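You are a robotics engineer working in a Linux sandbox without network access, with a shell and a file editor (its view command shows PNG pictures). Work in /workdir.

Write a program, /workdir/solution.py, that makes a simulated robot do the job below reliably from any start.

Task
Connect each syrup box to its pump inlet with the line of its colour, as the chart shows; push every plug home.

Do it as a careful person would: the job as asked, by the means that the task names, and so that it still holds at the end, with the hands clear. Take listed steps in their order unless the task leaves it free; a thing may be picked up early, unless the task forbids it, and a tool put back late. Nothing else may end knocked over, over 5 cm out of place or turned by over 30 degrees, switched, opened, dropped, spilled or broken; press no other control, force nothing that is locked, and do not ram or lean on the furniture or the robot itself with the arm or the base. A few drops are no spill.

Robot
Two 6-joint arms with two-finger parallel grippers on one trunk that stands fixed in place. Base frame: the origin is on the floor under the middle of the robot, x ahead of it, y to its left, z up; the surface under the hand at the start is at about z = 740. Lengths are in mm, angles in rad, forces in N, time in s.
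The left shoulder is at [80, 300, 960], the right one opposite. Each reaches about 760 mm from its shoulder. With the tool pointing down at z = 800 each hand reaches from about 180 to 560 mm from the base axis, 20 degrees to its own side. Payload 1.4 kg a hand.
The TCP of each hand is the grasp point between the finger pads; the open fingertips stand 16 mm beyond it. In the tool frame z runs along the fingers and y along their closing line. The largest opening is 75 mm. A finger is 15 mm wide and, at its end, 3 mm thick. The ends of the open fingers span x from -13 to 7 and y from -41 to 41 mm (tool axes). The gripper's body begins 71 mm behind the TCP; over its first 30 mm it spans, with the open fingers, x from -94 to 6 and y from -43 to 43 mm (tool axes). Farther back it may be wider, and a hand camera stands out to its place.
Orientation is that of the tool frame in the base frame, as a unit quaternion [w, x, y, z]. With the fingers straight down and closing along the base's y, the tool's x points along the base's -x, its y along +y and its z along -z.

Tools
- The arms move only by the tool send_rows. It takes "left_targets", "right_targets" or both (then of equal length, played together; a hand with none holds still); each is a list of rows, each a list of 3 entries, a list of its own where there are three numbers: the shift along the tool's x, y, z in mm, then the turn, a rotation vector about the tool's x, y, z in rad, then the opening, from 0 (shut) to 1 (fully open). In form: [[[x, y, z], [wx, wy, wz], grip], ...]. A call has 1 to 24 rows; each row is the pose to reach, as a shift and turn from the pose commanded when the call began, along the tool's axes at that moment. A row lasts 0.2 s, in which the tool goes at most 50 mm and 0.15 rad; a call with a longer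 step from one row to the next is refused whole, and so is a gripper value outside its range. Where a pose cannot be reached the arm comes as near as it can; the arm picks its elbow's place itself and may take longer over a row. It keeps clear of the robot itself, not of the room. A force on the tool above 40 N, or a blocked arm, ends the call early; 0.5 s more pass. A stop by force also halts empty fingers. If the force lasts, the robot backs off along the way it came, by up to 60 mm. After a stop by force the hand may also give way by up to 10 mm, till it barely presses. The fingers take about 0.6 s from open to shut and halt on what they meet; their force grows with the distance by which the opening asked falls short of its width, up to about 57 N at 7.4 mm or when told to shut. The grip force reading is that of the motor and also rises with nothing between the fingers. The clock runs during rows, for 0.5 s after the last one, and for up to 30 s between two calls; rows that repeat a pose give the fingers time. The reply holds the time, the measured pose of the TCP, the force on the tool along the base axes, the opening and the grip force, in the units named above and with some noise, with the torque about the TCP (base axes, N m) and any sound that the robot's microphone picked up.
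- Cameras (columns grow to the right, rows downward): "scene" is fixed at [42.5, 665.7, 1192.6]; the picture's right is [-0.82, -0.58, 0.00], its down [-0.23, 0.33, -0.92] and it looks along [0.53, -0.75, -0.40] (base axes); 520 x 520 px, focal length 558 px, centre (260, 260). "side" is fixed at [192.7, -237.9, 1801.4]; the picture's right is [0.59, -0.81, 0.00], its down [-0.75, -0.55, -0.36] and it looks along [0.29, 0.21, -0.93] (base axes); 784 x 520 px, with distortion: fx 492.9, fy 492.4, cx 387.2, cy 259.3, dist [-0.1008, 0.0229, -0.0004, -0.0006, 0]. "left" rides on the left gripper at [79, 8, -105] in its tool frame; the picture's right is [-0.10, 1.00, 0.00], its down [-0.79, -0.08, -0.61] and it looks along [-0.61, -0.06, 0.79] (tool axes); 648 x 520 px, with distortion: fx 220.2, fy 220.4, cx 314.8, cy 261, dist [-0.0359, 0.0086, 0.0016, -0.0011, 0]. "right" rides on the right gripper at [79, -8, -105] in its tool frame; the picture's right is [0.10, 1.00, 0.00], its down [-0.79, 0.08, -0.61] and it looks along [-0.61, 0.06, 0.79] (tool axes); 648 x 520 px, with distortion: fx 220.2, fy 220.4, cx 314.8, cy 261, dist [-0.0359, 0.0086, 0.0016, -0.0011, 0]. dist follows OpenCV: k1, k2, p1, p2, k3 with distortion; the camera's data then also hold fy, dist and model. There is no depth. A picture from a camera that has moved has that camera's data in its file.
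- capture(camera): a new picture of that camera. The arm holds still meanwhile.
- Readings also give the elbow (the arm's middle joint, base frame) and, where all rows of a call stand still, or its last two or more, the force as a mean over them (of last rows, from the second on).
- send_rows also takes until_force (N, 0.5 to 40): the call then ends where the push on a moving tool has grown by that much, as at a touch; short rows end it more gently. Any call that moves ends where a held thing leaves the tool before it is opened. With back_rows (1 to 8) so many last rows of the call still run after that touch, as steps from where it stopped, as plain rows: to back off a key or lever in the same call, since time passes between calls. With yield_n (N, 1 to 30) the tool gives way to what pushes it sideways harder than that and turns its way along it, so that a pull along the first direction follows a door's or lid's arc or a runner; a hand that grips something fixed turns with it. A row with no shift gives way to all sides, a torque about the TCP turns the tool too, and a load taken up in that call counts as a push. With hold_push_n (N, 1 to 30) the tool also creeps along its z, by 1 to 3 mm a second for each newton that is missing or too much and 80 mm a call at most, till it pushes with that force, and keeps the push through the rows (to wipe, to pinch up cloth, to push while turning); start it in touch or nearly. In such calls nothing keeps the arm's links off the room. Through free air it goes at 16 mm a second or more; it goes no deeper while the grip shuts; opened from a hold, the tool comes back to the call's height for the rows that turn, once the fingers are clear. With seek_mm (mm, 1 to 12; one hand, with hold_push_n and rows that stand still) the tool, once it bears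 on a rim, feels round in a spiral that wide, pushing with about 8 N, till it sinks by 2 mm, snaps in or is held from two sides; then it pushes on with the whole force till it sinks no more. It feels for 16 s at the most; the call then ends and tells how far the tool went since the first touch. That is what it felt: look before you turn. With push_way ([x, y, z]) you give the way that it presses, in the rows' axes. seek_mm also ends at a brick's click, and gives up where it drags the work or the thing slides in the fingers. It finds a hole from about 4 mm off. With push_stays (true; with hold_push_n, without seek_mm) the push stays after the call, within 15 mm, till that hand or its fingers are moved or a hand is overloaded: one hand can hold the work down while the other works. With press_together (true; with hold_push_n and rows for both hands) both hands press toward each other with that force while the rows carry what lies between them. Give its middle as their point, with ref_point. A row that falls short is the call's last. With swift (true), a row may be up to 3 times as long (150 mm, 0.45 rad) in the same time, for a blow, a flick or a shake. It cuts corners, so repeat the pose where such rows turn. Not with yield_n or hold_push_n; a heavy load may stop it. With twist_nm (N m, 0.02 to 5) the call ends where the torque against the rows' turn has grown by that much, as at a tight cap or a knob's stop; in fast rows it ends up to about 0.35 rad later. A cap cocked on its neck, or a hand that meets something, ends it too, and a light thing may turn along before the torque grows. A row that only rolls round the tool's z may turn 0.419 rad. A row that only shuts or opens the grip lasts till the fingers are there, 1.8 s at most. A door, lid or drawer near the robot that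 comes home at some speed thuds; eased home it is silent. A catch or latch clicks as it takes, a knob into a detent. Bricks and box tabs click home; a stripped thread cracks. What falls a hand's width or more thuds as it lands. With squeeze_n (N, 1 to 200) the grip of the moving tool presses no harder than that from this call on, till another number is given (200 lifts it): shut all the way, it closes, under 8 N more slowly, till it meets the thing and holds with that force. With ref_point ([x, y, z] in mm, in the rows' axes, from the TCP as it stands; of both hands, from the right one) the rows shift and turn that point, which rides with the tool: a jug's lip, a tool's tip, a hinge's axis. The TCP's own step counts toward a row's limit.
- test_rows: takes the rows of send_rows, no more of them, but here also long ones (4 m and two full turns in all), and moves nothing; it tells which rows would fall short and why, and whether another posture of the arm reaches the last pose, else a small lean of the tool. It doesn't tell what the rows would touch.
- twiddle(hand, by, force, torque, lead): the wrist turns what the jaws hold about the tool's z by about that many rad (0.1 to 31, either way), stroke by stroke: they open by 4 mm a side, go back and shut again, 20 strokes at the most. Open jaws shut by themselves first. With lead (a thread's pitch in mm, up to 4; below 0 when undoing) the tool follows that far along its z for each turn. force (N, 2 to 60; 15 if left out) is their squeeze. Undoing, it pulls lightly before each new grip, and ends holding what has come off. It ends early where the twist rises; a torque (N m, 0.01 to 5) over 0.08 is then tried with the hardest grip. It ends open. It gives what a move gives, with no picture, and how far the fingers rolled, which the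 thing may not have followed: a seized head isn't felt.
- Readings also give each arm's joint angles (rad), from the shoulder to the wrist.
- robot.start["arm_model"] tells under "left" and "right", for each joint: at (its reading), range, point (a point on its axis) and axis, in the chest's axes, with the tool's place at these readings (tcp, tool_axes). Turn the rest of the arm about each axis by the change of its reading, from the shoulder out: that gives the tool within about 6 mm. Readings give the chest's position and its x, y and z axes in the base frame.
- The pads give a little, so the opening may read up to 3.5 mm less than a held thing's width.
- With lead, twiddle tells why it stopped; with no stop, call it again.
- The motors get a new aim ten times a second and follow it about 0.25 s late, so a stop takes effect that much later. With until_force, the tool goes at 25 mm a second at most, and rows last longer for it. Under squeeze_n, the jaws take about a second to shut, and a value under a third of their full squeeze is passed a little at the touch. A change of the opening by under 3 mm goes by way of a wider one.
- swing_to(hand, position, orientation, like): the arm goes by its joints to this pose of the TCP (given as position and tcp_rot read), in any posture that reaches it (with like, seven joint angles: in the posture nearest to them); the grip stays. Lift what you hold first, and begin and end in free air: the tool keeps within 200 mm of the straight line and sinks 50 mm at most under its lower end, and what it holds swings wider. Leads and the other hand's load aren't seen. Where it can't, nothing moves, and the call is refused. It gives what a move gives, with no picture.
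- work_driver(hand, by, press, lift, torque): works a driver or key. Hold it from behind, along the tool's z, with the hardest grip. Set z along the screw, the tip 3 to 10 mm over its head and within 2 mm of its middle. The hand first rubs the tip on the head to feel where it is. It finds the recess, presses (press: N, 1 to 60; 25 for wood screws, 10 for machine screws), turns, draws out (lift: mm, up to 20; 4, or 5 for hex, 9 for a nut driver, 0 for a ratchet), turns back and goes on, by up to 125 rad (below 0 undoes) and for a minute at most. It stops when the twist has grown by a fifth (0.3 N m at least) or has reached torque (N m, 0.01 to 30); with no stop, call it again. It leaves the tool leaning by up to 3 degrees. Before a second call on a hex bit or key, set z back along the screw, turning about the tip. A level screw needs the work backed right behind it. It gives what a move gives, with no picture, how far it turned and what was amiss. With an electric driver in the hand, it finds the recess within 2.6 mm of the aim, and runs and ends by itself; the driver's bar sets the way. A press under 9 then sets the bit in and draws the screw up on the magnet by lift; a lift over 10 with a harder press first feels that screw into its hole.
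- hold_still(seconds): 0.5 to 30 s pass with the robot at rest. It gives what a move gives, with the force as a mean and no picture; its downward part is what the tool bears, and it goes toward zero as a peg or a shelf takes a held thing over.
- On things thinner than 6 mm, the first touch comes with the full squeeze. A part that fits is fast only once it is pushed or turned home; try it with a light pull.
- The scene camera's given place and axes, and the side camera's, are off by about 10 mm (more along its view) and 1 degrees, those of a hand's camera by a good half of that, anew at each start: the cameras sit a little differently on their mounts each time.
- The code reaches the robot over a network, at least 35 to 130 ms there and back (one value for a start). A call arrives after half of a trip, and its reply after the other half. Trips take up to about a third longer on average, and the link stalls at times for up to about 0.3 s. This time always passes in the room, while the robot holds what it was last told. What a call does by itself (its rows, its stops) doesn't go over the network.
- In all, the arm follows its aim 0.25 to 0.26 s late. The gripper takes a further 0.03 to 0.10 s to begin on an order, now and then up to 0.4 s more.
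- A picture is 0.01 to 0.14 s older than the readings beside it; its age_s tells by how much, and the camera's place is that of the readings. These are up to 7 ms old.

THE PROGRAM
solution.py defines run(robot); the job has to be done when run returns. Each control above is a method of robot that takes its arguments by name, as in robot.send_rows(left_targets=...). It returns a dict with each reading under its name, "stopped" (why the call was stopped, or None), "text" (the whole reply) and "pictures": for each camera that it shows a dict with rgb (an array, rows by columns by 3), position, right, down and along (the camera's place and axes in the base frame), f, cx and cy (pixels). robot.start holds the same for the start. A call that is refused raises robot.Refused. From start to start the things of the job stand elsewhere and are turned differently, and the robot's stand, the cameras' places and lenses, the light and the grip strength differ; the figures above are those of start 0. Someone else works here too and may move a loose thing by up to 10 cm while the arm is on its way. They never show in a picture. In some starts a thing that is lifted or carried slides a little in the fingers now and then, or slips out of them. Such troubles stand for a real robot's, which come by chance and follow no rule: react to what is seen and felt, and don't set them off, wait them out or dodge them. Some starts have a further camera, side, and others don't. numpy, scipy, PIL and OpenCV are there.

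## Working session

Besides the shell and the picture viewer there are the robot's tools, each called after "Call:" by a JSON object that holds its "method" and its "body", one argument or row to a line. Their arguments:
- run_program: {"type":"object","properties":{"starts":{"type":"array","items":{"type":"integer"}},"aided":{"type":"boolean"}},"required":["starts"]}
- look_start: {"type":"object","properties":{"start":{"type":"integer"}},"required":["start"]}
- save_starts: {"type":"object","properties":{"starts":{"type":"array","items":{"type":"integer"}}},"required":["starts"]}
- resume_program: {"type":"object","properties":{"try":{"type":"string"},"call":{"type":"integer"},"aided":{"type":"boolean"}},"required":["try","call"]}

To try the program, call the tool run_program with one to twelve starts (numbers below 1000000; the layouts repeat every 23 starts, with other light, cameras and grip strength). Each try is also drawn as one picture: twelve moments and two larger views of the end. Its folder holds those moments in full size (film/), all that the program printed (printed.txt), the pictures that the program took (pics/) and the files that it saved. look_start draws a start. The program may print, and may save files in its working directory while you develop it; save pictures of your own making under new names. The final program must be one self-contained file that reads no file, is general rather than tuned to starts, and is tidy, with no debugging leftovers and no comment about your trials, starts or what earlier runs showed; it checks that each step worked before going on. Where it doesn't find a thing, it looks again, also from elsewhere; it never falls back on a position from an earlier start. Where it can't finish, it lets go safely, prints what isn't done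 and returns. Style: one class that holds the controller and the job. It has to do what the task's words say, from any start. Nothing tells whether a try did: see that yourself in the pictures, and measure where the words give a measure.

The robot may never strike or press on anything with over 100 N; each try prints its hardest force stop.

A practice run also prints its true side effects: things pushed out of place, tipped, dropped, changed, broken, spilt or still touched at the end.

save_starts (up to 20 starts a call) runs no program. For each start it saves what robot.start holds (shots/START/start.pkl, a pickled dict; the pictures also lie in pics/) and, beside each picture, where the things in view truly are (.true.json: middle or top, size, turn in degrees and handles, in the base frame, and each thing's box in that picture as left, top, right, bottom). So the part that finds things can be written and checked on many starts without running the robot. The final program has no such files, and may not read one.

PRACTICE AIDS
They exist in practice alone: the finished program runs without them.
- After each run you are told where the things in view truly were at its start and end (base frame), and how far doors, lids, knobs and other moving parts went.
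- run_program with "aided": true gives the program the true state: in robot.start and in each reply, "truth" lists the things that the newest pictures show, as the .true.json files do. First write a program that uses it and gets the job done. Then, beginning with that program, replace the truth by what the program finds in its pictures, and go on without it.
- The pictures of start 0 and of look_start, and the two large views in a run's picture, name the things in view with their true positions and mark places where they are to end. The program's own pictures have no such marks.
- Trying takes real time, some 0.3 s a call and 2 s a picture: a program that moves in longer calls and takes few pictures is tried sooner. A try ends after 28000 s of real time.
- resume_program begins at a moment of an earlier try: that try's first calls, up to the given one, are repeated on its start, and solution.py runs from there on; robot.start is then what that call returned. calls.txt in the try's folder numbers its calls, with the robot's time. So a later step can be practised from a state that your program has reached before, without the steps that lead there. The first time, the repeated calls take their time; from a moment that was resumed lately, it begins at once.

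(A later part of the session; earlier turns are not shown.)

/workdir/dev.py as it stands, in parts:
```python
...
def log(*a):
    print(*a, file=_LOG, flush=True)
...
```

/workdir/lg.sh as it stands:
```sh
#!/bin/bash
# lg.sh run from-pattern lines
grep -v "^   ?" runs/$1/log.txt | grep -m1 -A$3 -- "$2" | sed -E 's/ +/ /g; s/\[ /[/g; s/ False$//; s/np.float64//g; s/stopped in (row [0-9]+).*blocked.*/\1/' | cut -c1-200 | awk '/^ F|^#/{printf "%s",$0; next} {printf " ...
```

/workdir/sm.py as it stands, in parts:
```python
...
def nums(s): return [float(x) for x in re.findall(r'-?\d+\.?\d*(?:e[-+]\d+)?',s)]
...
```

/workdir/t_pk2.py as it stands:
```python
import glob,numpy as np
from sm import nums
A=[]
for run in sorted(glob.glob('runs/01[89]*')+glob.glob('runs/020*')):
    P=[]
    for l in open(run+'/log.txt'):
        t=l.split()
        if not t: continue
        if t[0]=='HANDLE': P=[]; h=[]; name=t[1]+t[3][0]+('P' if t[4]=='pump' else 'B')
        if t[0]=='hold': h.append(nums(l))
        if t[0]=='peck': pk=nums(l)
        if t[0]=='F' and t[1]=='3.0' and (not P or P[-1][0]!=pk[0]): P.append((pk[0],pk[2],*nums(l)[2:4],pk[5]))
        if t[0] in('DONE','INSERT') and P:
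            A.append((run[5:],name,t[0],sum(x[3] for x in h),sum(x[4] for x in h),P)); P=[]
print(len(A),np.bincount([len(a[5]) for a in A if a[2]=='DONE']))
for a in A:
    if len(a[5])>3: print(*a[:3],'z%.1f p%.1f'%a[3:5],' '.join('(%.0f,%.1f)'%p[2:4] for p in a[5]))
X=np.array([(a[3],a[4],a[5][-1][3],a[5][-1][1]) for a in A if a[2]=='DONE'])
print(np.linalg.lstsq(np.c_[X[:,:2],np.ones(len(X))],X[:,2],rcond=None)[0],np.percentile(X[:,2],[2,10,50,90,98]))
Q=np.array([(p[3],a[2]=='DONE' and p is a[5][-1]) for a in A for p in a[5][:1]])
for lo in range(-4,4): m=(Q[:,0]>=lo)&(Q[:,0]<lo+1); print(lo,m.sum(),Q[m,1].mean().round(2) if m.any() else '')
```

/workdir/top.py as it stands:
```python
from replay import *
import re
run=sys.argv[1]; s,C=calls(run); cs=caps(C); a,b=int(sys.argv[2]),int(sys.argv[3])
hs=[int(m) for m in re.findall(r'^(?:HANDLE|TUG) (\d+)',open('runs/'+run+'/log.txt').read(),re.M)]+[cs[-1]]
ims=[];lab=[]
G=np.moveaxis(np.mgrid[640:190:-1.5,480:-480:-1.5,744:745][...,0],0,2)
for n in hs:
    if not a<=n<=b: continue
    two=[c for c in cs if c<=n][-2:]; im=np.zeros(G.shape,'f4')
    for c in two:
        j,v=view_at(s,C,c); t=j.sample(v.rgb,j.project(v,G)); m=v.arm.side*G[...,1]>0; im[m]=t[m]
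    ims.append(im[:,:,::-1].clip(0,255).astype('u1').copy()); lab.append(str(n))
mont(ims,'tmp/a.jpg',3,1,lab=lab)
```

```bash
cd /workdir && python3 top.py 023_start48 0 310 && cat t_disp.py && sed -i "s#sorted(glob.glob('runs/01\[89\]\*')+glob.glob('runs/020\*'))#sorted(sum([glob.glob('runs/'+a) for a in __import__('sys').argv[1:]],[]))#" t_pk2.py && python3 t_pk2.py '023*'; python3 t_pk2.py '01[89]*' '020*'
```

```text
from replay import *
for run in sorted(glob.glob('runs/'+sys.argv[1])):
    s,C=calls(run[5:]); cs=caps(C); st=[pickle.loads(C[n][2]['job'])['state'][26:].reshape(6,3) for n in (cs[15],cs[-1])]
    c=[a[:,:2]+75*np.c_[np.cos(a[:,2]),np.sin(a[:,2])] for a in st]
    print(run[5:],np.linalg.norm(c[1]-c[0],axis=1).round(),((st[1]-st[0])[:,2]*57.3).round(),(c[1]-c[0])[:,1].round())
121 [ 0 88 16  5  4  2  2  0  1  1]
023_start47 171bB DONE z-0.2 p-0.5 (1,-0.2) (-0,-3.2) (-1,2.4) (2,0.2) (-2,0.6)
023_start47 409oB INSERT z0.0 p-1.2 (-1,1.6) (-1,0.3) (-1,0.6) (-1,0.8) (-1,0.5) (-1,-2.2) (0,-4.8) (-1,-2.9) (-0,-1.1) (-1,-0.0)
023_start47 493oB DONE z-0.2 p-0.2 (-1,1.4) (0,-3.7) (-1,1.8) (2,-2.2) (-2,1.1)
023_start54 73gP DONE z1.0 p-0.2 (1,-3.0) (0,-2.1) (1,1.0) (-0,-0.3) (-2,-0.1) (-2,-0.3) (5,-9.5) (-2,-4.4) (2,0.4)
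023_start54 288oB DONE z0.2 p0.0 (1,-1.8) (-1,-5.9) (-0,0.7) (2,-0.8) (-1,-3.8) (1,0.5)
023_start61 201bB DONE z-0.2 p-0.8 (0,1.8) (0,-2.5) (-0,-0.5) (4,-3.2) (-3,0.4) (-1,1.6) (2,-4.0) (-2,-2.0)
023_start62 100yP DONE z-2.0 p-2.0 (-0,-6.9) (-0,-6.7) (-1,-3.7) (3,-1.2)
023_start65 213bB DONE z0.8 p-1.8 (1,-0.8) (-2,-3.7) (-1,0.7) (1,-0.1) (-1,-1.6) (1,-0.4)
023_start65 406oB DONE z-0.8 p0.0 (0,-0.1) (0,-0.1) (-2,-0.2) (1,-0.1)
023_start67 137gP DONE z0.5 p-0.5 (-2,0.1) (2,-3.6) (0,1.8) (1,0.7)
023_start79 30bP DONE z0.2 p-0.5 (2,-0.0) (-1,-3.7) (-0,1.7) (-1,0.9)
023_start79 223gP INSERT z10.5 p2.0 (0,3.8) (0,2.1) (0,2.4) (1,2.3) (-3,-2.2) (-1,2.1) (1,-3.0) (-1,-2.4) (3,2.2) (-1,1.4)
[0.03851737 0.72427476 0.77981834] [-1.958  -0.63    0.64    1.254   1.4984]
-4 2 0.5
-3 0 
-2 4 0.75
-1 20 0.6
0 63 0.84
1 29 0.62
2 1 1.0
3 1 0.0
370 [  0 285  51   6   7   1   1   2   1]
018_start41 255gB DONE z-1.0 p-1.0 (1,0.1) (1,-1.7) (1,0.2) (1,0.1)
018_start41 336rB DONE z-0.5 p-1.0 (-1,0.7) (3,-4.7) (2,1.1) (4,-2.1) (3,-2.1) (0,1.0) (0,0.6)
018_start41 627yB DONE z1.8 p0.2 (2,-2.4) (2,-4.0) (2,1.0) (0,0.7)
018_start45 428gB INSERT z6.5 p-2.8 (-1,0.4) (0,-1.8) (1,-0.4) (3,-1.2) (-0,-0.7) (0,-2.0) (2,-3.2) (-0,-3.2) (2,1.9) (-1,1.2)
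018_start46 61bB DONE z-0.2 p-0.5 (-0,1.0) (-1,-4.8) (0,1.4) (0,0.6)
018_start49 417gB INSERT z11.0 p-3.2 (1,-2.5) (1,-5.9) (1,-0.3) (4,2.8)
018_start50 161gP INSERT z0.8 p-0.2 (-2,-0.6) (1,-3.9) (-1,1.3) (3,-3.6) (-1,-0.9) (-2,-0.8) (4,-4.0) (-2,-2.2) (3,1.8) (-3,3.7)
018_start56 31bP INSERT z-5.2 p1.5 (1,1.3) (0,-2.0) (-1,2.1) (4,1.6) (-4,-1.8) (-1,1.6)
019_start31 174oP DONE z1.0 p-0.8 (-1,-1.5) (1,-3.7) (0,1.8) (1,0.1)
019_start32 267gB DONE z3.5 p-2.2 (1,-1.1) (1,-1.7) (1,-0.9) (1,-1.1) (1,-1.7) (0,-2.3)
019_start37 114oP DONE z2.0 p-1.0 (2,-3.2) (0,-3.9) (-0,1.0) (2,-1.6) (-1,0.6)
019_start39 347rB INSERT z3.8 p-2.0 (-0,-1.1) (-0,-1.2) (-0,-0.3) (0,-1.1)
020_start110 173gP DONE z0.0 p-0.8 (1,0.9) (-2,-1.9) (2,2.0) (2,0.9)
020_start51 393yB DONE z8.2 p-1.8 (0,2.3) (-1,-6.5) (1,4.2) (1,4.1)
020_start57 346rB DONE z-0.5 p-0.5 (0,0.8) (0,-0.5) (0,1.0) (0,-0.7) (1,1.1) (0,-0.6) (1,-1.6) (-0,-1.4)
020_start58 149rP INSERT z0.5 p4.8 (-0,2.3) (-1,-1.1) (-0,3.0) (0,-0.2) (-0,0.6) (-1,-0.9) (0,-3.7) (-0,-3.2) (1,2.6) (-2,2.2)
020_start60 221gP INSERT z3.2 p-2.2 (-3,3.9) (-1,-0.8) (-1,-0.8) (4,-2.0) (-2,-0.3) (0,-2.3) (0,-3.7) (-0,-3.6) (0,-2.3) (-1,-0.7)
020_start72 404gB DONE z-2.5 p-2.2 (3,-2.6) (0,-5.5) (-1,0.3) (2,-1.1) (-2,-1.2) (1,-0.1) (1,-0.9)
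020_start87 275rB INSERT z7.2 p-3.2 (1,-1.6) (0,-4.7) (1,-0.4) (4,-3.3) (-0,-3.3) (0,-1.8) (2,-5.1) (2,-4.6) (1,5.5) (-0,7.1)
020_start87 394oB DONE z-1.0 p0.0 (0,1.0) (-1,-1.1) (-1,1.7) (0,1.4)
[0.06270902 0.19638957 0.83194468] [-1.3216 -0.237   0.85    1.46    2.021 ]
-4 1 0.0
-3 5 0.0
-2 8 0.25
-1 37 0.7
0 175 0.87
1 125 0.78
2 14 0.43
3 4 0.25
```

View /workdir/tmp/a.jpg

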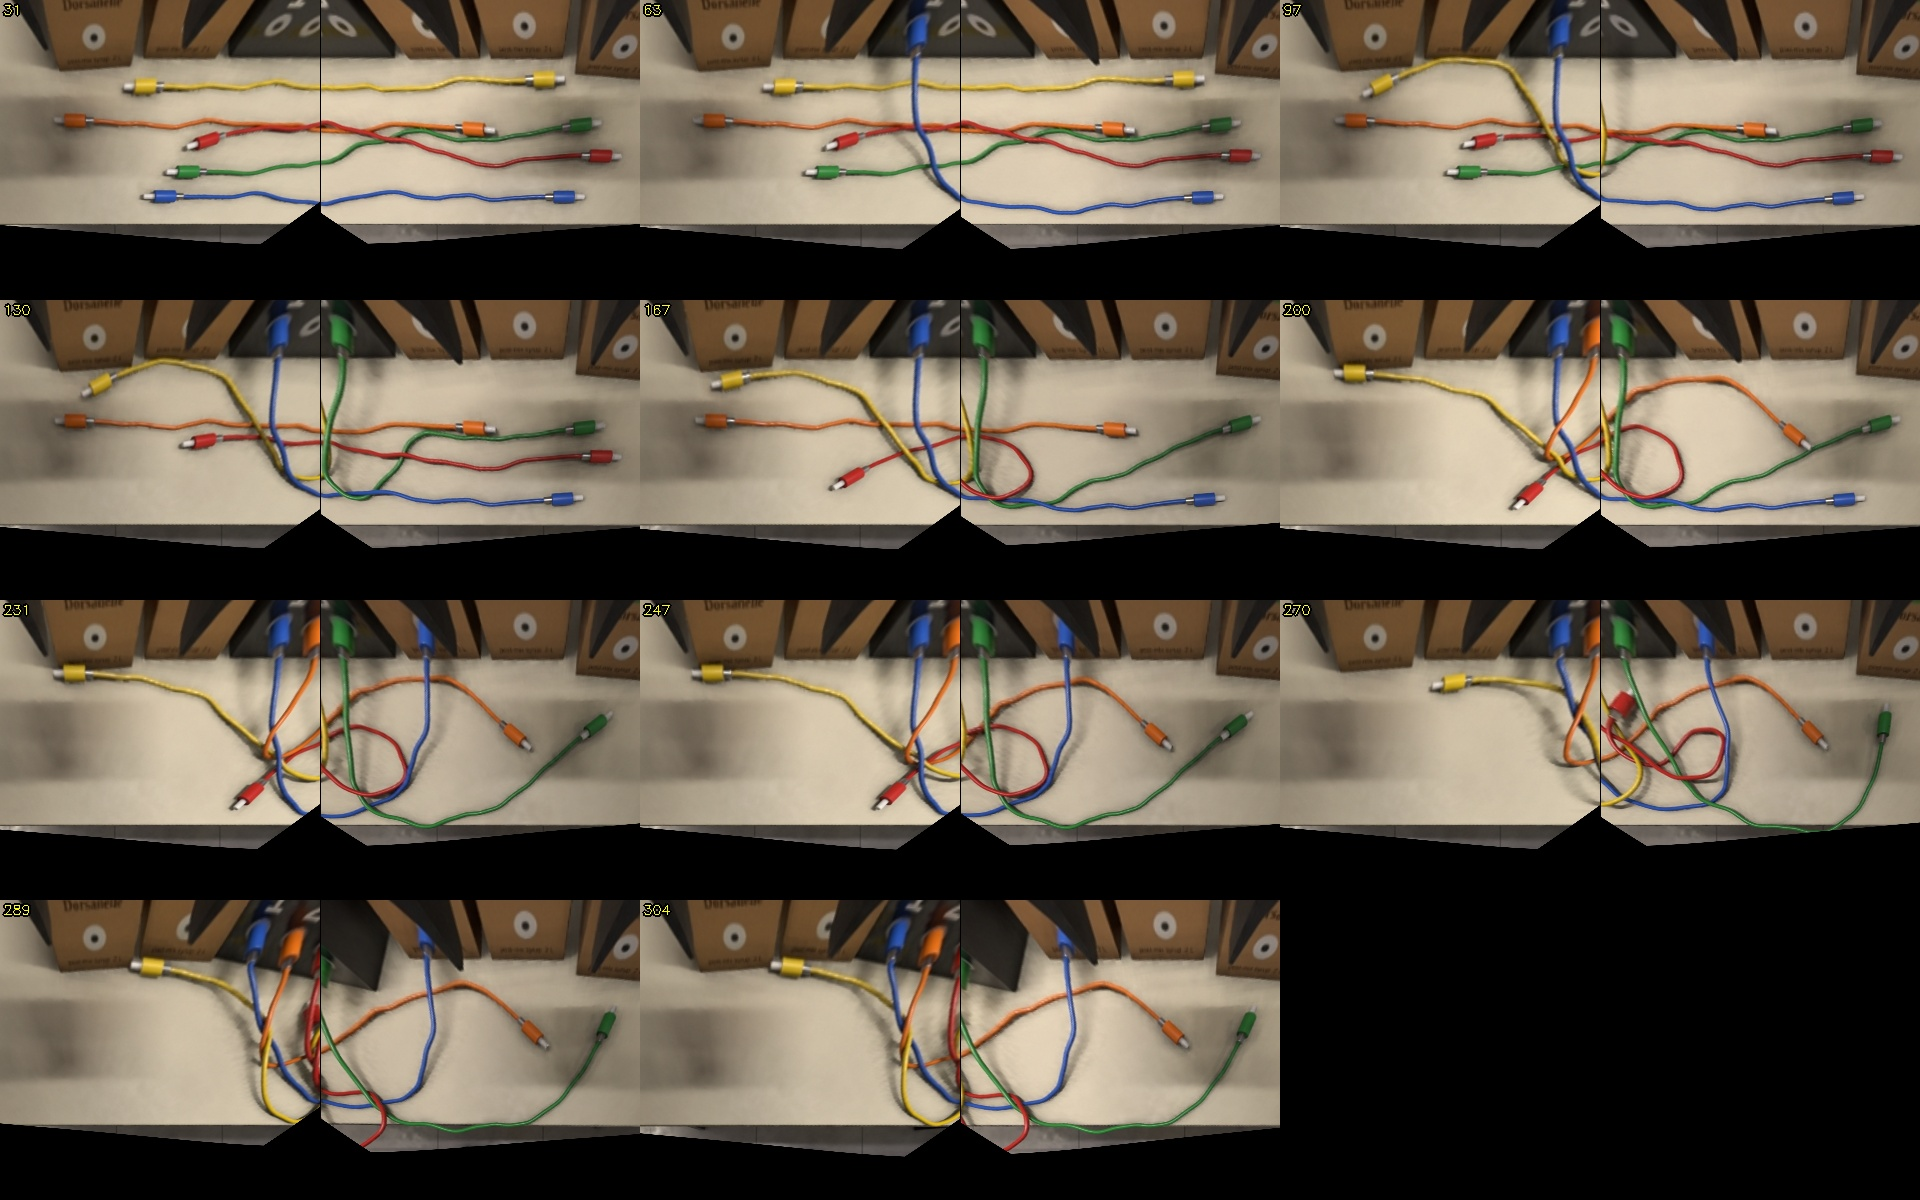

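```bash
cd /workdir && ./lg.sh 023_start48 "HANDLE 231" 24; ./lg.sh 023_start65 "HANDLE 307" 12; grep -c "NO WAY" runs/0{18,19,20,23}*/log.txt | grep -v ":0"; cat t_spot.py t_near.py
```

```text
HANDLE 231 351.8 red red ('right', 1, 25) lean0 sk0 o33 relay 3.5
 look_for 234 0.42 [(array([-9.27, 5.19, -0.21]), 135, (1.38), (0.94))]
 clasp 238 ('right', 1, 25) lean0 sk0 o33 relay 3.5 -3.0 [-1.49 -1.04 4.87] width 16.6
 set_down 239 (array([422.89, 180. , 749. ]), 67) 16.6
HANDLE 247 386.3 red red ('right', 1, 25) lean0 sk0 o33 relay 3.5
 look_for 250 0.43 [(array([-9.05, 5.68, -0.24]), 136, (1.29), (0.83))]
 clasp 254 ('right', 1, 25) lean0 sk0 o33 relay 3.5 -3.0 [1.17 -0.64 4.89] width 16.6
 set_down 255 (array([462.85, -120. , 749. ]), -54) 16.5
 lag 17
 held back 262 35
HANDLE 270 434.2 red red ('left', 1, 42) lean0 sk0 o33 direct 0.0
 look_for 273 0.0 []
 clasp 277 ('left', 1, 42) lean0 sk0 o33 direct 0.0 -3.0 [4.09 2.76 4.12] width 16.9
 lag 18
 held back 280 46
 INSERT FAILED 280
 set_down 280 (array([462.8, 120. , 749. ]), 24) 16.8
 held back 281 42
HANDLE 289 469.3 red red ('left', 1, 42) lean0 sk0 o33 direct 0.0
 look_for 291 0.0 [(array([0.73, -5.12, 0.05]), -2, (1.04), (0.33)), (array([-58.5 , -4.29, 0.14]), 173, (0.75), (0.31))]
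 look_for 293 0.05 [(array([12.79, -3.73, 0.03]), -9, (0.85), (0.19)), (array([66.52, 34.9 , -0.04]), 7, (0.78), (0.33))]
 hoses 10.0
 clasp 297 ('left', 1, 42) lean0 sk0 o26 direct 0.0 5.5 [6.4 -8.4 14.18] width 0.0
 PICK FAILED
HANDLE 304 494.2 green green ('right', 1, 42) lean0 sk0 o33 direct 0.0

HANDLE 307 445.5 red red ('right', 1, 25) lean0 sk0 o33 relay 3.5
 look_for 310 0.0 [(array([0.69, 1.52, -0.09]), 126, (1.27), (0.65))]
 hoses 10.0
 clasp 314 ('right', 1, 25) lean0 sk0 o26 relay 3.5 5.5 [-0.36 -0.94 0.71] width 16.6
 set_down 315 (array([424.1, -160. , 749. ]), -85) 16.6
 lag 12
HANDLE 331 495.5 red red ('left', 1, 42) lean0 sk0 o33 direct 0.0
 look_for 334 0.14 [(array([0.16, 0.8 , -0.39]), -59, (1.27), (0.71))]
 hoses 10.0
 clasp 338 ('left', 1, 42) lean0 sk0 o26 direct 0.0 5.5 [-1.66 -1.59 -1.73] width 16.4
 present 348 True [541.28 327.29 0.07] held [-7.03 0. 20.88] 41.7
 hold 348 [0. 0. 0.] 0.0 0.67
 astray [-14. -1. -3.]
from replay import *
import t_sd,time
for r,n,c,a,s,b,rel,kind in t_sd.D:
    if not(rel and r.startswith('018')) or (r,n) not in [('018_start34',285),('018_start41',327),('018_start41',435),('018_start46',199),('018_start46',215),('018_start46',231),('018_start46',444),('018_start45',326),('018_start28',301),('018_start41',312),('018_start40',317),('018_start24',205),('018_start49',239),('018_start50',368)]: continue
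    st,C=calls(r); m=max(k for k in caps(C) if k<n); j,arm=at(st,C,m)
    two=[k for k in caps(C) if k<m and C[k][1]['camera']]; 
    sc=[]
    for k in two[::-1]:
        jj,v=view_at(st,C,k); 
        if v.opening>70: jj.map_table(v); sc.append(v)
        if len(sc)==2: break
    j.ground={col:np.max([j.sample(v.loose[col],j.project(v,S.GRID+4*S.Z))*(v.arm.side*S.GRID[...,1]>-80) for v in sc],axis=0) for col in S.COLOURS}
    port=[p for p in j.ports if p.colour==c and p.front==kind.split()[0]][0]; port.spots=[]
    plug=S.Record(colour=c,centre=np.array(a[:3]),axis=j.level(a[3]*S.DEG)); g=j.choose_grasp(plug,port,[arm])
    P,R=j.grasp_pose(plug,g,0); cc,ax=j.squared(plug,g); arm.held=S.Record(colour=c,lay=plug,centre=(cc-P)@R*[1,0,1],axis=j.unit(ax@R*[1,0,1]))
    o=[];t=time.time()
    for _ in range(3):
        sp=j.choose_spot(arm,port); port.spots.append(sp.centre); tr=sp.centre-plug.centre+150*plug.axis
        o.append([*sp.centre[:2].astype(int).tolist(),round(j.heading_of(sp.axis)/S.DEG),round(j.heading_of(tr)/S.DEG)])
    print(r,n,c,kind[:20],'from',[int(x) for x in a[:2]+a[3:]],'old',[int(x) for x in s[:2]+s[3:]],'new',o,'%.1fs'%((time.time()-t)/3))
from replay import *
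import time
def state(run,n):
    st,C=calls(run); two=[k for k in caps(C) if k<=n][-2:]
    vs={}
    for k in two:
        jj,v=view_at(st,C,k); jj.map_table(v); vs[v.arm.name]=v
    j=jj; j.ground={}
    for v in vs.values(): v.arm=j.arms[v.arm.name]
    j.look_from=lambda arm,*a: vs[arm.name]
    return j,j.scan(S.OUTLOOKS[0])
if __name__=='__main__':
  for n in map(int,sys.argv[2:]):
    j,pairs=state(sys.argv[1],n); j.failed=[]
    print(n,'pump',j.state[j.slots['pump']],[(p.colour,p.front[:1]) for p in j.ports if not p.done])
    t=time.time(); c=j.choose(pairs); print('->',c[0].colour,c[1].front,'%.1fs'%(time.time()-t))
```

```bash
cd /workdir && ./lg.sh 023_start47 "HANDLE 171" 50; ./lg.sh 023_start47 "HANDLE 409" 90; ./lg.sh 023_start61 "HANDLE 201" 70; ./lg.sh 023_start65 "HANDLE 213" 50
```

```text
HANDLE 171 251.7 blue blue ('right', 1, 42) lean0 sk0 o33 direct 0.0
 look_for 173 0.14 [(array([-1.5 , 0.74, -0.13]), -56, (1.23), (0.54))]
 clasp 177 ('right', 1, 42) lean0 sk0 o33 direct 0.0 -3.0 [0.1 0.77 3.29] width 16.6
 present 182 True [533.75 -35.31 0.01] held [-8.24 -0. 16.81] 42.0
 hold 182 [2. 0. -0.25] 0.0 0.51
 gap 11 185 True [-12.75 0.98 4.13] [2.89 6.93 -5.83 -0.61 1.94 4.29]
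 gap 5 187 True [-5.29 0.62 2.59] [2.39 8.07 -6.3 -0.48 2.55 5.31]
 hold 187 [0. 0. 0.] -0.5 0.84
 peck 188 [0. 1.6] [1.16 1.97 -0.79] F 3.0 [0.9 0.67 -0.24] [-5.4, -2.3, 0.6] F 6.5 [2.09 -0.59 0.71] [-8.1, -1.4, 0.7] F 10.0 [3.32 -1.59 1.4 ] [-12.3, -2.1, 1.2]
 peck 193 [-1.34 -0.6 ] [-0.26 0.43 -3.7 ] F 3.0 [1.1 -0.37 -3.19] [-2.5, -0.6, 0.5] F 6.5 [2.11 -1.57 -2.58] [-7.6, -0.8, -0.2] F 10.0 [3.33 -2.96 -1.59] [-9.5, -1.2, 0.7]
 peck 198 [-1.25 4.1 ] [0.29 -0.59 1.53] F 3.0 [0.71 -1.42 2.36] [-3.6, -0.5, 0.1] F 6.5 [1.87 -2.82 2.85] [-7.5, -1.7, 0.4] F 10.0 [2.9 -4.02 3.74] [-10.8, -2.2, -0.4]
 peck 203 [1.54 1.6 ] [-0.03 3.35 -0.58] F 3.0 [0.69 2.48 0.22] [-4.4, -1.7, 0.8] F 6.5 [1.91 0.98 0.81] [-8.2, -0.7, -0.8] F 10.0 [2.82 -0.42 1.58] [-11.3, -2.2, -1.1]
 peck 208 [-3.27 1.6 ] [2.98 -0.73 -0.65] F 3.0 [0.72 -1.81 0.59] [-2.9, -0.8, 0.3] F 6.5 [3.24 -3.31 1.4 ] [-6.5, -1.6, -0.9] F 10.0 [8.82 -4.43 2.38] [-8.1, 0.2, -2.7] F 10.0 [10.46 -4.78 1.92] [-11.8, -1.7, -0.1]#213 ~ heard: snap
 hard 213 [-22.5, -3.0, 1.3] [-21.69, -3.07, 0.61] [8.71 -3.4 1.25] [-0.49 -0.14 -1.04] F 18.0 [14.33 -1.66 0.23] [-3.4, -0.5, 3.8] True
 DONE 217
HANDLE 222 316.4 red pump ('right', 1, 25) lean0 sk0 o33 relay 3.5
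 look_for 225 0.0 [(array([0.42, 2.34, -0.21]), -94, (1.37), (0.79))]
 clasp 229 ('right', 1, 25) lean0 sk0 o33 relay 3.5 -3.0 [0.22 2.24 1.81] width 16.5
 set_down 230 (array([422.5, -160. , 749. ]), -34) 16.5
HANDLE 241 350.8 red pump ('left', 1, 42) lean0 sk0 o33 direct 0.9
 look_for 244 0.21 [(array([2.6 , -0.88, -0.34]), -11, (1.48), (1.0))]
 clasp 248 ('left', 1, 42) lean0 sk0 o33 direct 0.9 -3.0 [0.04 -2.74 4.31] width 16.4
 present 256 True [533.99 161.19 0. ] held [-8.18 0. 16.91] 42.3
 hold 256 [0. 0. -0.5] 0.0 0.76
 gap 11 259 True [-11.89 -1.03 -1.11] [-1.4 -6.07 -4.93 8.77 1.57 -1.79]
 gap 5 261 True [-4.74 0.24 2.74] [-0.14 -4.79 -4. 6.89 2.79 -2.23]
 hold 261 [0. 0. 0.] -0.75 1.07
 peck 262 [0. 1.6] [2.73 -0.21 -0.07] F 3.0 [1.03 1.35 1.27] [-4.1, 0.3, 0.4] F 6.5 [2.72 2.34 2.51] [-4.1, 1.4, -2.6] F 10.0 [6.88 3.04 2.95] [-7.4, 1.0, -2.3] F 10.0 [10.72 3.33 3.11] [-8.7, 0.7, -1.5] F 10.0 [11.83 3.64 2.85] [-13.2, 0.6, -1.1]

HANDLE 409 596.8 orange orange ('right', 1, 42) lean0 sk0 o33 direct 0.0
 look_for 411 0.09 [(array([0.19, -0.49, 0.11]), -28, (0.97), (0.31))]
 clasp 415 ('right', 1, 42) lean0 sk0 o33 direct 0.0 -3.0 [3.47 7.89 7.09] width 16.5
 present 419 True [534.13 -162.68 0.01] held [-5.85 -0. 14.18] 43.0
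 hold 419 [0. 0. 3.5] 0.0 0.53
 gap 11 422 True [-11.43 1.07 2.46] [-1.84 0.78 -3.53 4.75 -1.17 1.28]
 astray [-5. -1. 0.]
 gap 5 425 True [-4.69 0.83 1.8 ] [-0.27 -0.77 -5.76 10.11 2.37 2.27]
 hold 425 [0. 0.3 0.5] -1.5 0.55
 peck 426 [0. 1.6] [3.29 -0.34 0.48] F 3.0 [0.7 -1.26 1.59] [-4.6, -0.6, -0.4] F 6.5 [2. -2.27 2.15] [-6.7, -0.7, -1.3] F 10.0 [3.69 -3.07 2.28] [-8.4, -0.6, -1.5]
 peck 431 [0.33 -0.6 ] [1.44 -0.32 -0.74] F 3.0 [0.62 -1.16 0.33] [-6.7, -0.3, 2.8] F 6.5 [1.84 -2.19 1.35] [-9.4, -1.4, 1.3] F 10.0 [2.75 -2.83 2.22] [-11.6, -1.4, 1.1]
 peck 436 [0.49 4.1 ] [-0.12 -0.58 -0.04] F 3.0 [0.82 -1.14 0.62] [-3.7, -0.1, 1.2] F 6.5 [1.65 -2.08 1.46] [-5.1, 0.3, -1.2] F 10.0 [2.69 -2.82 2.6 ] [-6.7, 0.3, -2.7]
 peck 441 [2.74 1.6 ] [-3.23 2.51 -3.8 ]
 peck 442 [2.74 1.6 ] [2.93 -0.3 -0.47] F 3.0 [0.92 -0.76 0.78] [-5.0, -0.1, 0.0] F 6.5 [1.74 -2.15 1.44] [-5.8, 0.1, 0.0] F 10.0 [3.04 -2.97 2.46] [-8.8, -1.5, -0.8]
 peck 447 [0.21 1.6 ] [0.3 -0.61 -0.17] F 3.0 [0.71 -1.2 0.52] [-6.2, -0.5, 2.1] F 6.5 [1.72 -1.99 1.39] [-7.1, 0.0, 1.9] F 10.0 [2.55 -2.88 2.51] [-8.7, -0.6, -1.4]
 gap 11 454 True [-11.25 0.26 2.06] [-1.64 0.79 -4.14 5.96 -0.46 -0.36]
 gap 5 456 True [-3.65 -0.17 2.01] [0.35 -0.26 0.88 0.05 3.1 0.83]
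 hold 456 [0. 0.3 -4. ] 0.25 0.6
 peck 457 [0. 1.6] [-0.84 -0.34 -2.99] F 3.0 [0.91 -0.92 -2.2 ] [-0.8, 0.0, -0.5] F 6.5 [1.76 -1.82 -1.55] [-4.8, -1.5, -1.2] F 10.0 [3.54 -2.51 -1.02] [-7.3, -1.1, -2.1]
 peck 462 [2.01 -1.4 ] [-1.76 0.62 -5.5 ] F 3.0 [0.4 0.29 -4.81] [-6.1, 0.1, 1.8] F 6.5 [1.25 -0.99 -3.96] [-7.8, -0.4, 2.9] F 10.0 [2.93 -2.25 -2.21] [-13.1, -1.7, 4.2]
 peck 467 [-0.87 -1.4 ] [2.48 -0.25 -4.05] F 3.0 [0.46 -0.97 -2.88] [-2.6, -0.3, -0.4] F 6.5 [1.28 -1.71 -2.1 ] [-6.1, -0.1, 0.1] F 10.0 [2.62 -2.89 -0.9 ] [-8.1, 0.7, -1.1]
 peck 472 [1.64 4.6 ] [-1.65 -0. -1.86] F 3.0 [0.53 -0.34 -1.07] [-2.2, 0.1, -0.4] F 6.5 [1.67 -1.48 -0.16] [-4.2, 0.0, -0.7] F 10.0 [2.41 -2.72 0.11] [-9.0, 0.1, -0.7]
 peck 477 [-0.9 4.6] [-0.75 -0.69 -0.68] F 3.0 [0.39 -1.33 -0.03] [-1.9, 0.7, 0.1] F 6.5 [1.67 -2.13 1.09] [-5.7, 0.5, -0.5] F 10.0 [2.49 -2.9 1.87] [-8.4, -0.5, 0.0]
 INSERT FAILED 482
 set_down 482 (array([440.46, -160. , 749. ]), -34) 16.4
HANDLE 493 703.9 orange orange ('right', 1, 42) lean0 sk0 o33 direct 0.0
 look_for 495 0.0 [(array([0.45, 0.49, -0.5 ]), -28, (1.32), (0.73))]
 clasp 499 ('right', 1, 42) lean0 sk0 o33 direct 0.0 -3.0 [-1.28 1.19 2.93] width 16.4
 present 503 True [534.38 -162.81 0.01] held [-9.16 -0. 17.86] 41.9
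 hold 503 [0. -0.3 -0.25] 0.0 0.59
 gap 11 506 True [-10.04 1.55 2.43] [1.66 -1.39 1.31 3.53 5.48 0.85]
 gap 5 508 True [-5.39 -0.25 2.69] [0.46 0.66 1.3 -0.2 2.72 -2.26]
 hold 508 [0. -0.3 0. ] -0.25 0.85
 peck 509 [0. 1.6] [2.82 -0.58 -0.18] F 3.0 [0.79 -1.42 1.41] [-3.9, 0.8, -0.4] F 6.5 [1.73 -2.19 2.37] [-5.3, -0.9, -1.9] F 10.0 [2.96 -3.4 2.84] [-10.0, -0.8, -0.8]
 peck 514 [0.49 -0.6 ] [-1.08 0.87 -4.24] F 3.0 [0.51 0.29 -3.73] [-3.5, -0.1, 0.2] F 6.5 [1.55 -0.59 -2.58] [-5.7, 0.6, 0.0] F 10.0 [2.36 -1.64 -1.89] [-8.6, 1.3, -0.7]
 peck 519 [-0.3 4.1] [0.59 -0.47 1.04] F 3.0 [0.81 -1.32 1.83] [-3.4, -0.1, 0.2] F 6.5 [1.85 -2.18 2.9 ] [-5.1, 0.0, -1.1] F 10.0 [2.98 -3.39 3.57] [-8.1, -0.6, -2.2]
 peck 524 [2.14 1.6 ] [-0.77 2.5 -2.98] F 3.0 [0.72 1.95 -2.17] [-2.5, -0.2, -0.3] F 6.5 [1.76 1.07 -1.32] [-6.6, -0.9, 0.3] F 10.0 [2.5 -0.04 -0.73] [-10.8, -0.4, -0.7]
 peck 529 [-2.28 1.6 ] [2.98 -1.18 -0.66] F 3.0 [0.82 -2.03 1.14] [-2.9, -0.6, 0.2] F 6.5 [3.07 -3.15 1.65] [-6.3, -1.3, -2.2] F 10.0 [5.7 -3.81 2.57] [-7.6, -0.1, -2.6]#533 STOPPED row 6#533 ~ heard: snap
 hard 535 [0.1, 0.8, 0.7] [-22.12, -1.39, 0.6] [7.53 1.23 -0.48] [0.04 0.93 0.23] F 18.0 [12.95 -0.57 0.39] [-0.8, 0.1, 0.3] True
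 DONE 539
END 766.5 []

HANDLE 201 304.1 blue blue ('left', 1, 42) lean0 sk0 o33 direct 0.9
 look_for 204 0.06 [(array([-3.72, 0.5 , 0.01]), -104, (1.18), (0.5))]
 hoses 10.0
 clasp 208 ('left', 1, 42) lean0 sk0 o26 direct 0.9 5.5 [3.32 0.7 3.62] width 16.5
 present 214 True [498.74 -92.06 -0.01] held [0.39 -0. 21.4 ] 42.4
 hold 214 [6. -0.3 0. ] 0.0 0.4
 gap 11 217 True [-11.54 1.11 2.32] [2.21 5.54 -8.94 4.4 4.99 3.27]
 gap 5 219 True [-4.65 0.89 1.82] [3.14 3.53 -3.33 -2.67 4.52 2.12]
 hold 219 [0. 0. 0.25] -1.0 0.67
 peck 220 [0. 1.6] [3.21 -0.15 0.78] F 3.0 [0.71 0.29 1.83] [-6.6, 4.6, 0.9] F 6.5 [2.04 0.75 2.07] [-9.2, 2.3, -0.7] F 10.0 [3.2 0.81 2.36] [-14.4, 5.3, 0.6]
 peck 225 [-0.03 -0.6 ] [0.05 0.11 -3.05] F 3.0 [0.71 0.49 -2.54] [-4.1, 2.9, 0.5] F 6.5 [2.05 0.75 -1.99] [-9.3, 2.6, 0.1] F 10.0 [3.46 1.2 -1.71] [-11.4, 0.1, 0.7]
 peck 230 [-0.1 4.1] [0.25 -0.46 -1.01] F 3.0 [0.61 -0.19 -0.52] [-2.9, -0.5, 0.1] F 6.5 [1.84 0.19 -0.52] [-6.5, 1.6, 0.4] F 10.0 [3.06 0.78 0.26] [-10.1, 0.1, -0.5]
 peck 235 [2.24 1.6 ] [-0.31 3.12 -3.99] F 3.0 [0.82 3.55 -3.24] [-3.4, 0.3, -0.2] F 6.5 [1.94 3.81 -3.24] [-5.8, -0.1, -0.5] F 10.0 [3.18 4.19 -3.03] [-11.1, 0.7, -0.7]
 peck 240 [-2.6 1.6] [0.06 -3.55 -0.15] F 3.0 [0.73 -3.42 0.43] [-5.0, 3.4, 1.1] F 6.5 [1.86 -2.92 0.94] [-5.5, 0.1, 0.9] F 10.0 [3.29 -2.11 1.03] [-9.8, -0.1, -0.9]
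 gap 11 247 True [-10.59 -1.27 1.62] [0.64 1.58 -0.48 -1.9 1.8 2.61]
 gap 5 249 True [-5.03 0.7 1.84] [2.76 3.34 -0.96 -3.69 6.7 1.63]
 hold 249 [2. 0. -0.5] 0.25 0.63
 peck 250 [0. 1.6] [2.34 -1.47 0.69] F 3.0 [0.84 -0.64 1.59] [-4.9, 3.9, -0.4] F 6.5 [2.15 -0.36 2.16] [-9.0, 2.8, -0.3] F 10.0 [3.19 -0.03 2.22] [-11.6, 3.5, -0.2]
 peck 255 [2.73 -1.4 ] [0.01 1.86 -4.31] F 3.0 [0.5 1.93 -4.01] [-3.3, 2.4, 0.5] F 6.5 [1.86 2.57 -3.66] [-7.2, 0.8, -0.4] F 10.0 [3.06 2.74 -3.38] [-11.4, 2.0, 0.1]
 peck 260 [-1.19 -1.4 ] [2.26 -2.47 -2.88] F 3.0 [0.62 -2. -2.03] [-4.8, 1.5, -0.4] F 6.5 [3.76 -2.08 -1.99] [-7.7, 1.9, -0.1] F 10.0 [6.7 -1.7 -1.77] [-12.7, 4.7, -0.1]
 hard 264 [-22.0, 4.2, 0.4] [-22.4, 5.17, 0.41] [8.14 0.91 0.53] [0.78 -0.27 0.03] F 18.0 [9.48 -2.03 -1.71] [-2.4, 2.8, 0.5]#266 ~ heard: snap
 hard 266 [-29.2, 6.4, 2.3] [-28.87, 5.87, 2.04] [13.73 2.75 2.53] [2.21 1.05 -0.19] F 22.0 [15.37 -0.81 -0.43] [-4.0, 3.0, 2.0] True
 DONE 270
HANDLE 276 406.1 red pump ('right', 1, 42) lean0 sk13 o35 direct 0.4
 look_for 279 0.14 [(array([-0.24, -1.16, -0.48]), -75, (1.39), (0.88))]
 hoses 11.0
 clasp 283 ('right', 1, 42) lean0 sk13 o29 direct 0.4 5.5 [0.67 -0.06 0.38] width 16.6
 present 290 True [503.89 105.25 -0.02] held [-3.75 0. 20.98] 42.0
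 hold 290 [0. 0.3 0.5] 0.0 0.62
 astray [-18. -8. -2.]
 gap 11 294 True [-10.05 1.55 4.55] [-2.67 6.9 -6.56 -19.59 -4.31 8.73]
 astray [-3. 2. 3.]
 gap 5 297 True [-5.62 1.06 1.1 ] [-2.02 6.17 -4.28 -15.2 -1.07 9.62]
 hold 297 [0. -0.6 0.5] -1.0 0.73
 peck 298 [0. 1.6] [1.42 1.56 -0.95] F 3.0 [0.92 0.9 -0.24] [-4.0, -3.1, 0.7] F 6.5 [3.64 0.14 0.45] [-7.0, 0.1, -1.0] F 10.0 [9.08 -0.73 0.77] [-10.4, -3.8, -1.8] F 10.0 [9.66 -0.93 1.08] [-13.3, -6.4, 0.3]#303 ~ heard: snap
 hard 303 [-22.8, -6.1, 0.3] [-21.4, -5.82, 0.15] [8.88 -3.12 0.47] [-0.6 0.05 -0.57] F 18.0 [12.79 0.74 0.53] [-1.9, -0.4, 2.8] True
 DONE 307
HANDLE 313 464.6 orange orange ('right', 1, 42) lean10 sk0 o33 direct 0.3

HANDLE 213 319.4 blue blue ('right', 1, 42) lean0 sk0 o33 direct 0.0
 look_for 215 0.14 [(array([-0.04, 1.52, -0.38]), -81, (1.39), (0.81))]
 hoses 15.0
 clasp 219 ('right', 1, 42) lean0 sk0 o26 direct 0.0 -3.0 [1.63 0.05 1.61] width 16.4
 present 225 True [555.64 -199.41 -0.02] held [-6.83 -0. 15.98] 42.6
 hold 225 [8. 0. 0.75] 0.0 0.43
 gap 11 228 True [-10.42 3.36 2.39] [1.18 -1.77 2.85 2.81 0.81 -0.06]
 gap 5 230 True [-4.04 0.31 1.77] [0.48 -3.08 5.27 1.92 -0.02 0.83]
 hold 230 [0. -0.3 0. ] -1.75 0.64
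 peck 231 [0. 1.6] [-0.43 0.51 -2.47] F 3.0 [1.52 1.12 -0.84] [-1.6, 0.6, -1.0] F 6.5 [2.64 1.1 0.05] [-2.4, 1.5, -3.3] F 10.0 [3.55 0.88 1.02] [-4.8, 0.2, -3.4]
 peck 236 [-0.38 -0.6 ] [-1.29 -1.32 -4.23] F 3.0 [0.4 -1.56 -3.68] [-2.9, 0.6, 0.9] F 6.5 [1.51 -1.98 -2.94] [-7.1, -0.1, -0.1] F 10.0 [2.42 -1.9 -2.18] [-10.8, 0.2, 0.1]
 peck 241 [0.61 4.1 ] [0.09 -0.59 0.01] F 3.0 [0.51 -0.91 0.71] [-3.1, -0.9, 0.3] F 6.5 [1.42 -1.08 1.52] [-7.0, -0.6, 0.2] F 10.0 [2.53 -1.35 2.4 ] [-10.1, 0.9, 0.4]
 peck 246 [2.84 1.6 ] [1.45 1.41 -0.79] F 3.0 [0.61 1.01 -0.15] [-5.1, -0.1, -0.5] F 6.5 [1.51 0.85 0.7 ] [-6.1, -0.2, -1.8] F 10.0 [2.52 0.93 1.44] [-7.9, -0.7, -2.8]
 peck 251 [-0.95 1.6 ] [-1.04 -0.99 -2.02] F 3.0 [0.5 -0.83 -1.57] [-4.2, 0.7, 0.4] F 6.5 [1.41 -1.15 -0.49] [-6.6, 0.7, -0.4] F 10.0 [2.22 -1.62 0.46] [-8.2, 0.5, -0.3]
 gap 11 258 True [-11.52 -0.62 2.27] [0.53 -0.67 3.78 1.9 -3.25 0.91]
 gap 5 260 True [-6.32 -0.32 2.14] [1.24 2.08 -0.54 4.31 -1.25 2.79]
 hold 260 [0. -0.3 0. ] 0.0 0.8
 peck 261 [0. 1.6] [1.15 1.23 -1.81] F 3.0 [1.02 1.14 -0.42] [-3.2, 1.0, -0.6] F 6.5 [2.84 0.97 0.27] [-4.3, 0.7, -2.2] F 10.0 [6.06 1.12 0.88] [-9.2, 0.7, -1.0]#265 ~ heard: snap
 hard 265 [-24.3, -1.2, 1.5] [-21.63, -0.86, 0.46] [13.35 -0.56 1.44] [0.05 0.54 0.22] F 18.0 [15.33 1.14 -0.38] [-5.1, -0.3, 4.1] True
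 DONE 269
HANDLE 274 397.4 yellow yellow ('left', 1, 42) lean0 sk-26 o39 direct 0.9
 look_for 276 0.0 [(array([1.31, -1.63, -0.32]), 109, (1.26), (0.56))]
 clasp 280 ('left', 1, 42) lean0 sk-26 o39 direct 0.9 -3.0 [2.72 -1.77 2.42] width 16.5
 present 286 True [554.7 196.11 -0.02] held [-5.76 0. 14.79] 42.6
 hold 286 [2. 0.3 1. ] 0.0 0.58
 gap 11 289 True [-11.74 0.35 0.94] [3.45 1.05 -6.69 11.27 6.53 -1.12]
 gap 5 291 True [-6.13 -0.79 1.73] [2.18 1.93 -6.84 8.92 6.16 -1.12]
 hold 291 [0. 0. -0.25] -0.5 0.95
 peck 292 [0. 1.6] [-2.96 0.85 -1.26]
 peck 293 [0. 1.6] [1.78 0.96 -1.5 ] F 3.0 [0.82 1.83 -0.62] [-4.2, 0.1, 0.0]
```

```bash
cd /workdir && cat > t_fling.py <<'E'
import glob,numpy as np,re
from sm import nums
EV=[];N=0
for run in sorted(glob.glob('runs/01[689]*')+glob.glob('runs/02[03-9]*')):
    scans=[];cur={}
    for l in open(run+'/log.txt'):
        t=l.split()
        if not t: continue
        if t[0]=='?':
            v=nums(l); cur[t[1],'P' if t[2]=='pump' else 'B']=v[:5]
        if t[0] in('HANDLE','TUG') and cur:
            scans.append((t,cur)); cur={}
    for (t,a),(_,b) in zip(scans,scans[1:]):
        if t[0]!='HANDLE': continue
        N+=1
        for k in a:
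            if k[0]==t[3] or a[k][4]<1.0: continue
            c=[b[q] for q in b if q[0]==k[0] and b[q][4]>0.9]
            d=min([np.hypot(x[0]-a[k][0],x[1]-a[k][1]) for x in c],default=999)
            if d>90: EV.append((run[5:],int(t[1]),t[3],t[4],k,a[k],b.get(k),round(d)))
if __name__=='__main__':
    print(N,len(EV))
    for e in EV: print(*e)
E
python3 t_fling.py
```

```text
765 28
016_start11 505 blue pump ('orange', 'P') [426.0, 74.0, 749.0, 16.0, 1.11] [498.0, -382.0, 749.0, 7.0, 1.06] 462
016_start11 579 red pump ('yellow', 'P') [481.0, -147.0, 749.0, 14.0, 1.11] [496.0, -83.0, 749.0, 37.0, 0.82] 999
016_start11 658 yellow pump ('orange', 'P') [425.0, -10.0, 749.0, -140.0, 1.0] [499.0, -384.0, 749.0, 10.0, 1.06] 381
016_start18 409 green green ('red', 'B') [332.0, 115.0, 749.0, 83.0, 1.48] [280.0, -16.0, 749.0, 84.0, 1.43] 141
016_start20 293 green green ('orange', 'B') [438.0, -220.0, 749.0, -113.0, 1.31] None 999
016_start22 303 red red ('green', 'B') [290.0, -68.0, 749.0, -116.0, 1.39] [314.0, 30.0, 749.0, -95.0, 1.38] 101
016_start27 188 orange pump ('red', 'B') [353.0, 156.0, 749.0, 111.0, 1.43] [333.0, 56.0, 749.0, 70.0, 0.79] 999
016_start27 188 orange pump ('yellow', 'B') [453.0, 283.0, 749.0, 60.0, 1.32] [441.0, 153.0, 749.0, 66.0, 1.41] 131
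016_start27 323 yellow yellow ('red', 'B') [321.0, 62.0, 749.0, 115.0, 1.12] [327.0, 63.0, 749.0, 124.0, 0.88] 999
018_start41 122 yellow pump ('orange', 'B') [413.0, -327.0, 749.0, -90.0, 1.28] [410.0, -346.0, 749.0, -93.0, 0.76] 999
018_start46 374 red red ('green', 'P') [339.0, 216.0, 749.0, 141.0, 1.45] [489.0, 352.0, 749.0, 114.0, 1.43] 202
018_start46 374 red red ('green', 'B') [492.0, -326.0, 749.0, -90.0, 1.47] [485.0, -230.0, 749.0, -83.0, 1.32] 96
018_start49 139 red pump ('orange', 'B') [450.0, -396.0, 749.0, -91.0, 1.12] [450.0, -396.0, 749.0, -92.0, 0.89] 600
019_start37 333 green green ('red', 'B') [453.0, 113.0, 749.0, 47.0, 1.33] [416.0, -19.0, 749.0, 92.0, 1.39] 137
019_start37 333 green green ('orange', 'B') [412.0, -281.0, 749.0, -95.0, 1.29] [473.0, -487.0, 749.0, -99.0, 1.37] 215
019_start38 171 blue blue ('green', 'B') [339.0, -275.0, 749.0, -83.0, 1.37] [440.0, -197.0, 749.0, -81.0, 1.29] 128
019_start38 211 red pump ('green', 'B') [440.0, -197.0, 749.0, -81.0, 1.29] [378.0, -125.0, 749.0, -104.0, 1.39] 95
019_start44 285 red red ('orange', 'B') [404.0, -314.0, 749.0, -70.0, 1.18] [375.0, -198.0, 749.0, -71.0, 1.27] 120
020_start110 224 red red ('green', 'B') [311.0, -352.0, 749.0, -73.0, 1.43] [252.0, -102.0, 749.0, -97.0, 1.42] 257
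020_start51 176 orange pump ('red', 'B') [346.0, 165.0, 749.0, 114.0, 1.45] [300.0, 61.0, 749.0, 136.0, 1.45] 114
020_start60 221 green pump ('red', 'B') [370.0, 143.0, 749.0, 125.0, 1.45] [348.0, -100.0, 749.0, -109.0, 1.5] 244
020_start87 275 red red ('green', 'B') [304.0, -330.0, 749.0, -74.0, 1.4] [260.0, -142.0, 749.0, -98.0, 1.44] 193
020_start87 466 green green ('red', 'B') [408.0, 324.0, 749.0, 50.0, 1.37] [259.0, -9.0, 749.0, 74.0, 1.3] 365
023_start48 247 red red ('yellow', 'B') [525.0, 370.0, 749.0, 90.0, 1.38] [511.0, 224.0, 749.0, 101.0, 1.36] 147
023_start52 308 red red ('orange', 'B') [376.0, -310.0, 749.0, -128.0, 1.33] [378.0, -317.0, 749.0, -114.0, 0.78] 999
023_start53 315 green green ('orange', 'B') [410.0, -194.0, 749.0, -112.0, 1.42] [409.0, -193.0, 749.0, -61.0, 0.72] 999
023_start61 276 red pump ('green', 'B') [349.0, -316.0, 749.0, -98.0, 1.4] [388.0, 75.0, 749.0, 12.0, 0.79] 999
023_start65 331 red red ('green', 'B') [413.0, -420.0, 749.0, -24.0, 1.45] [338.0, -205.0, 749.0, -53.0, 1.37] 228
```

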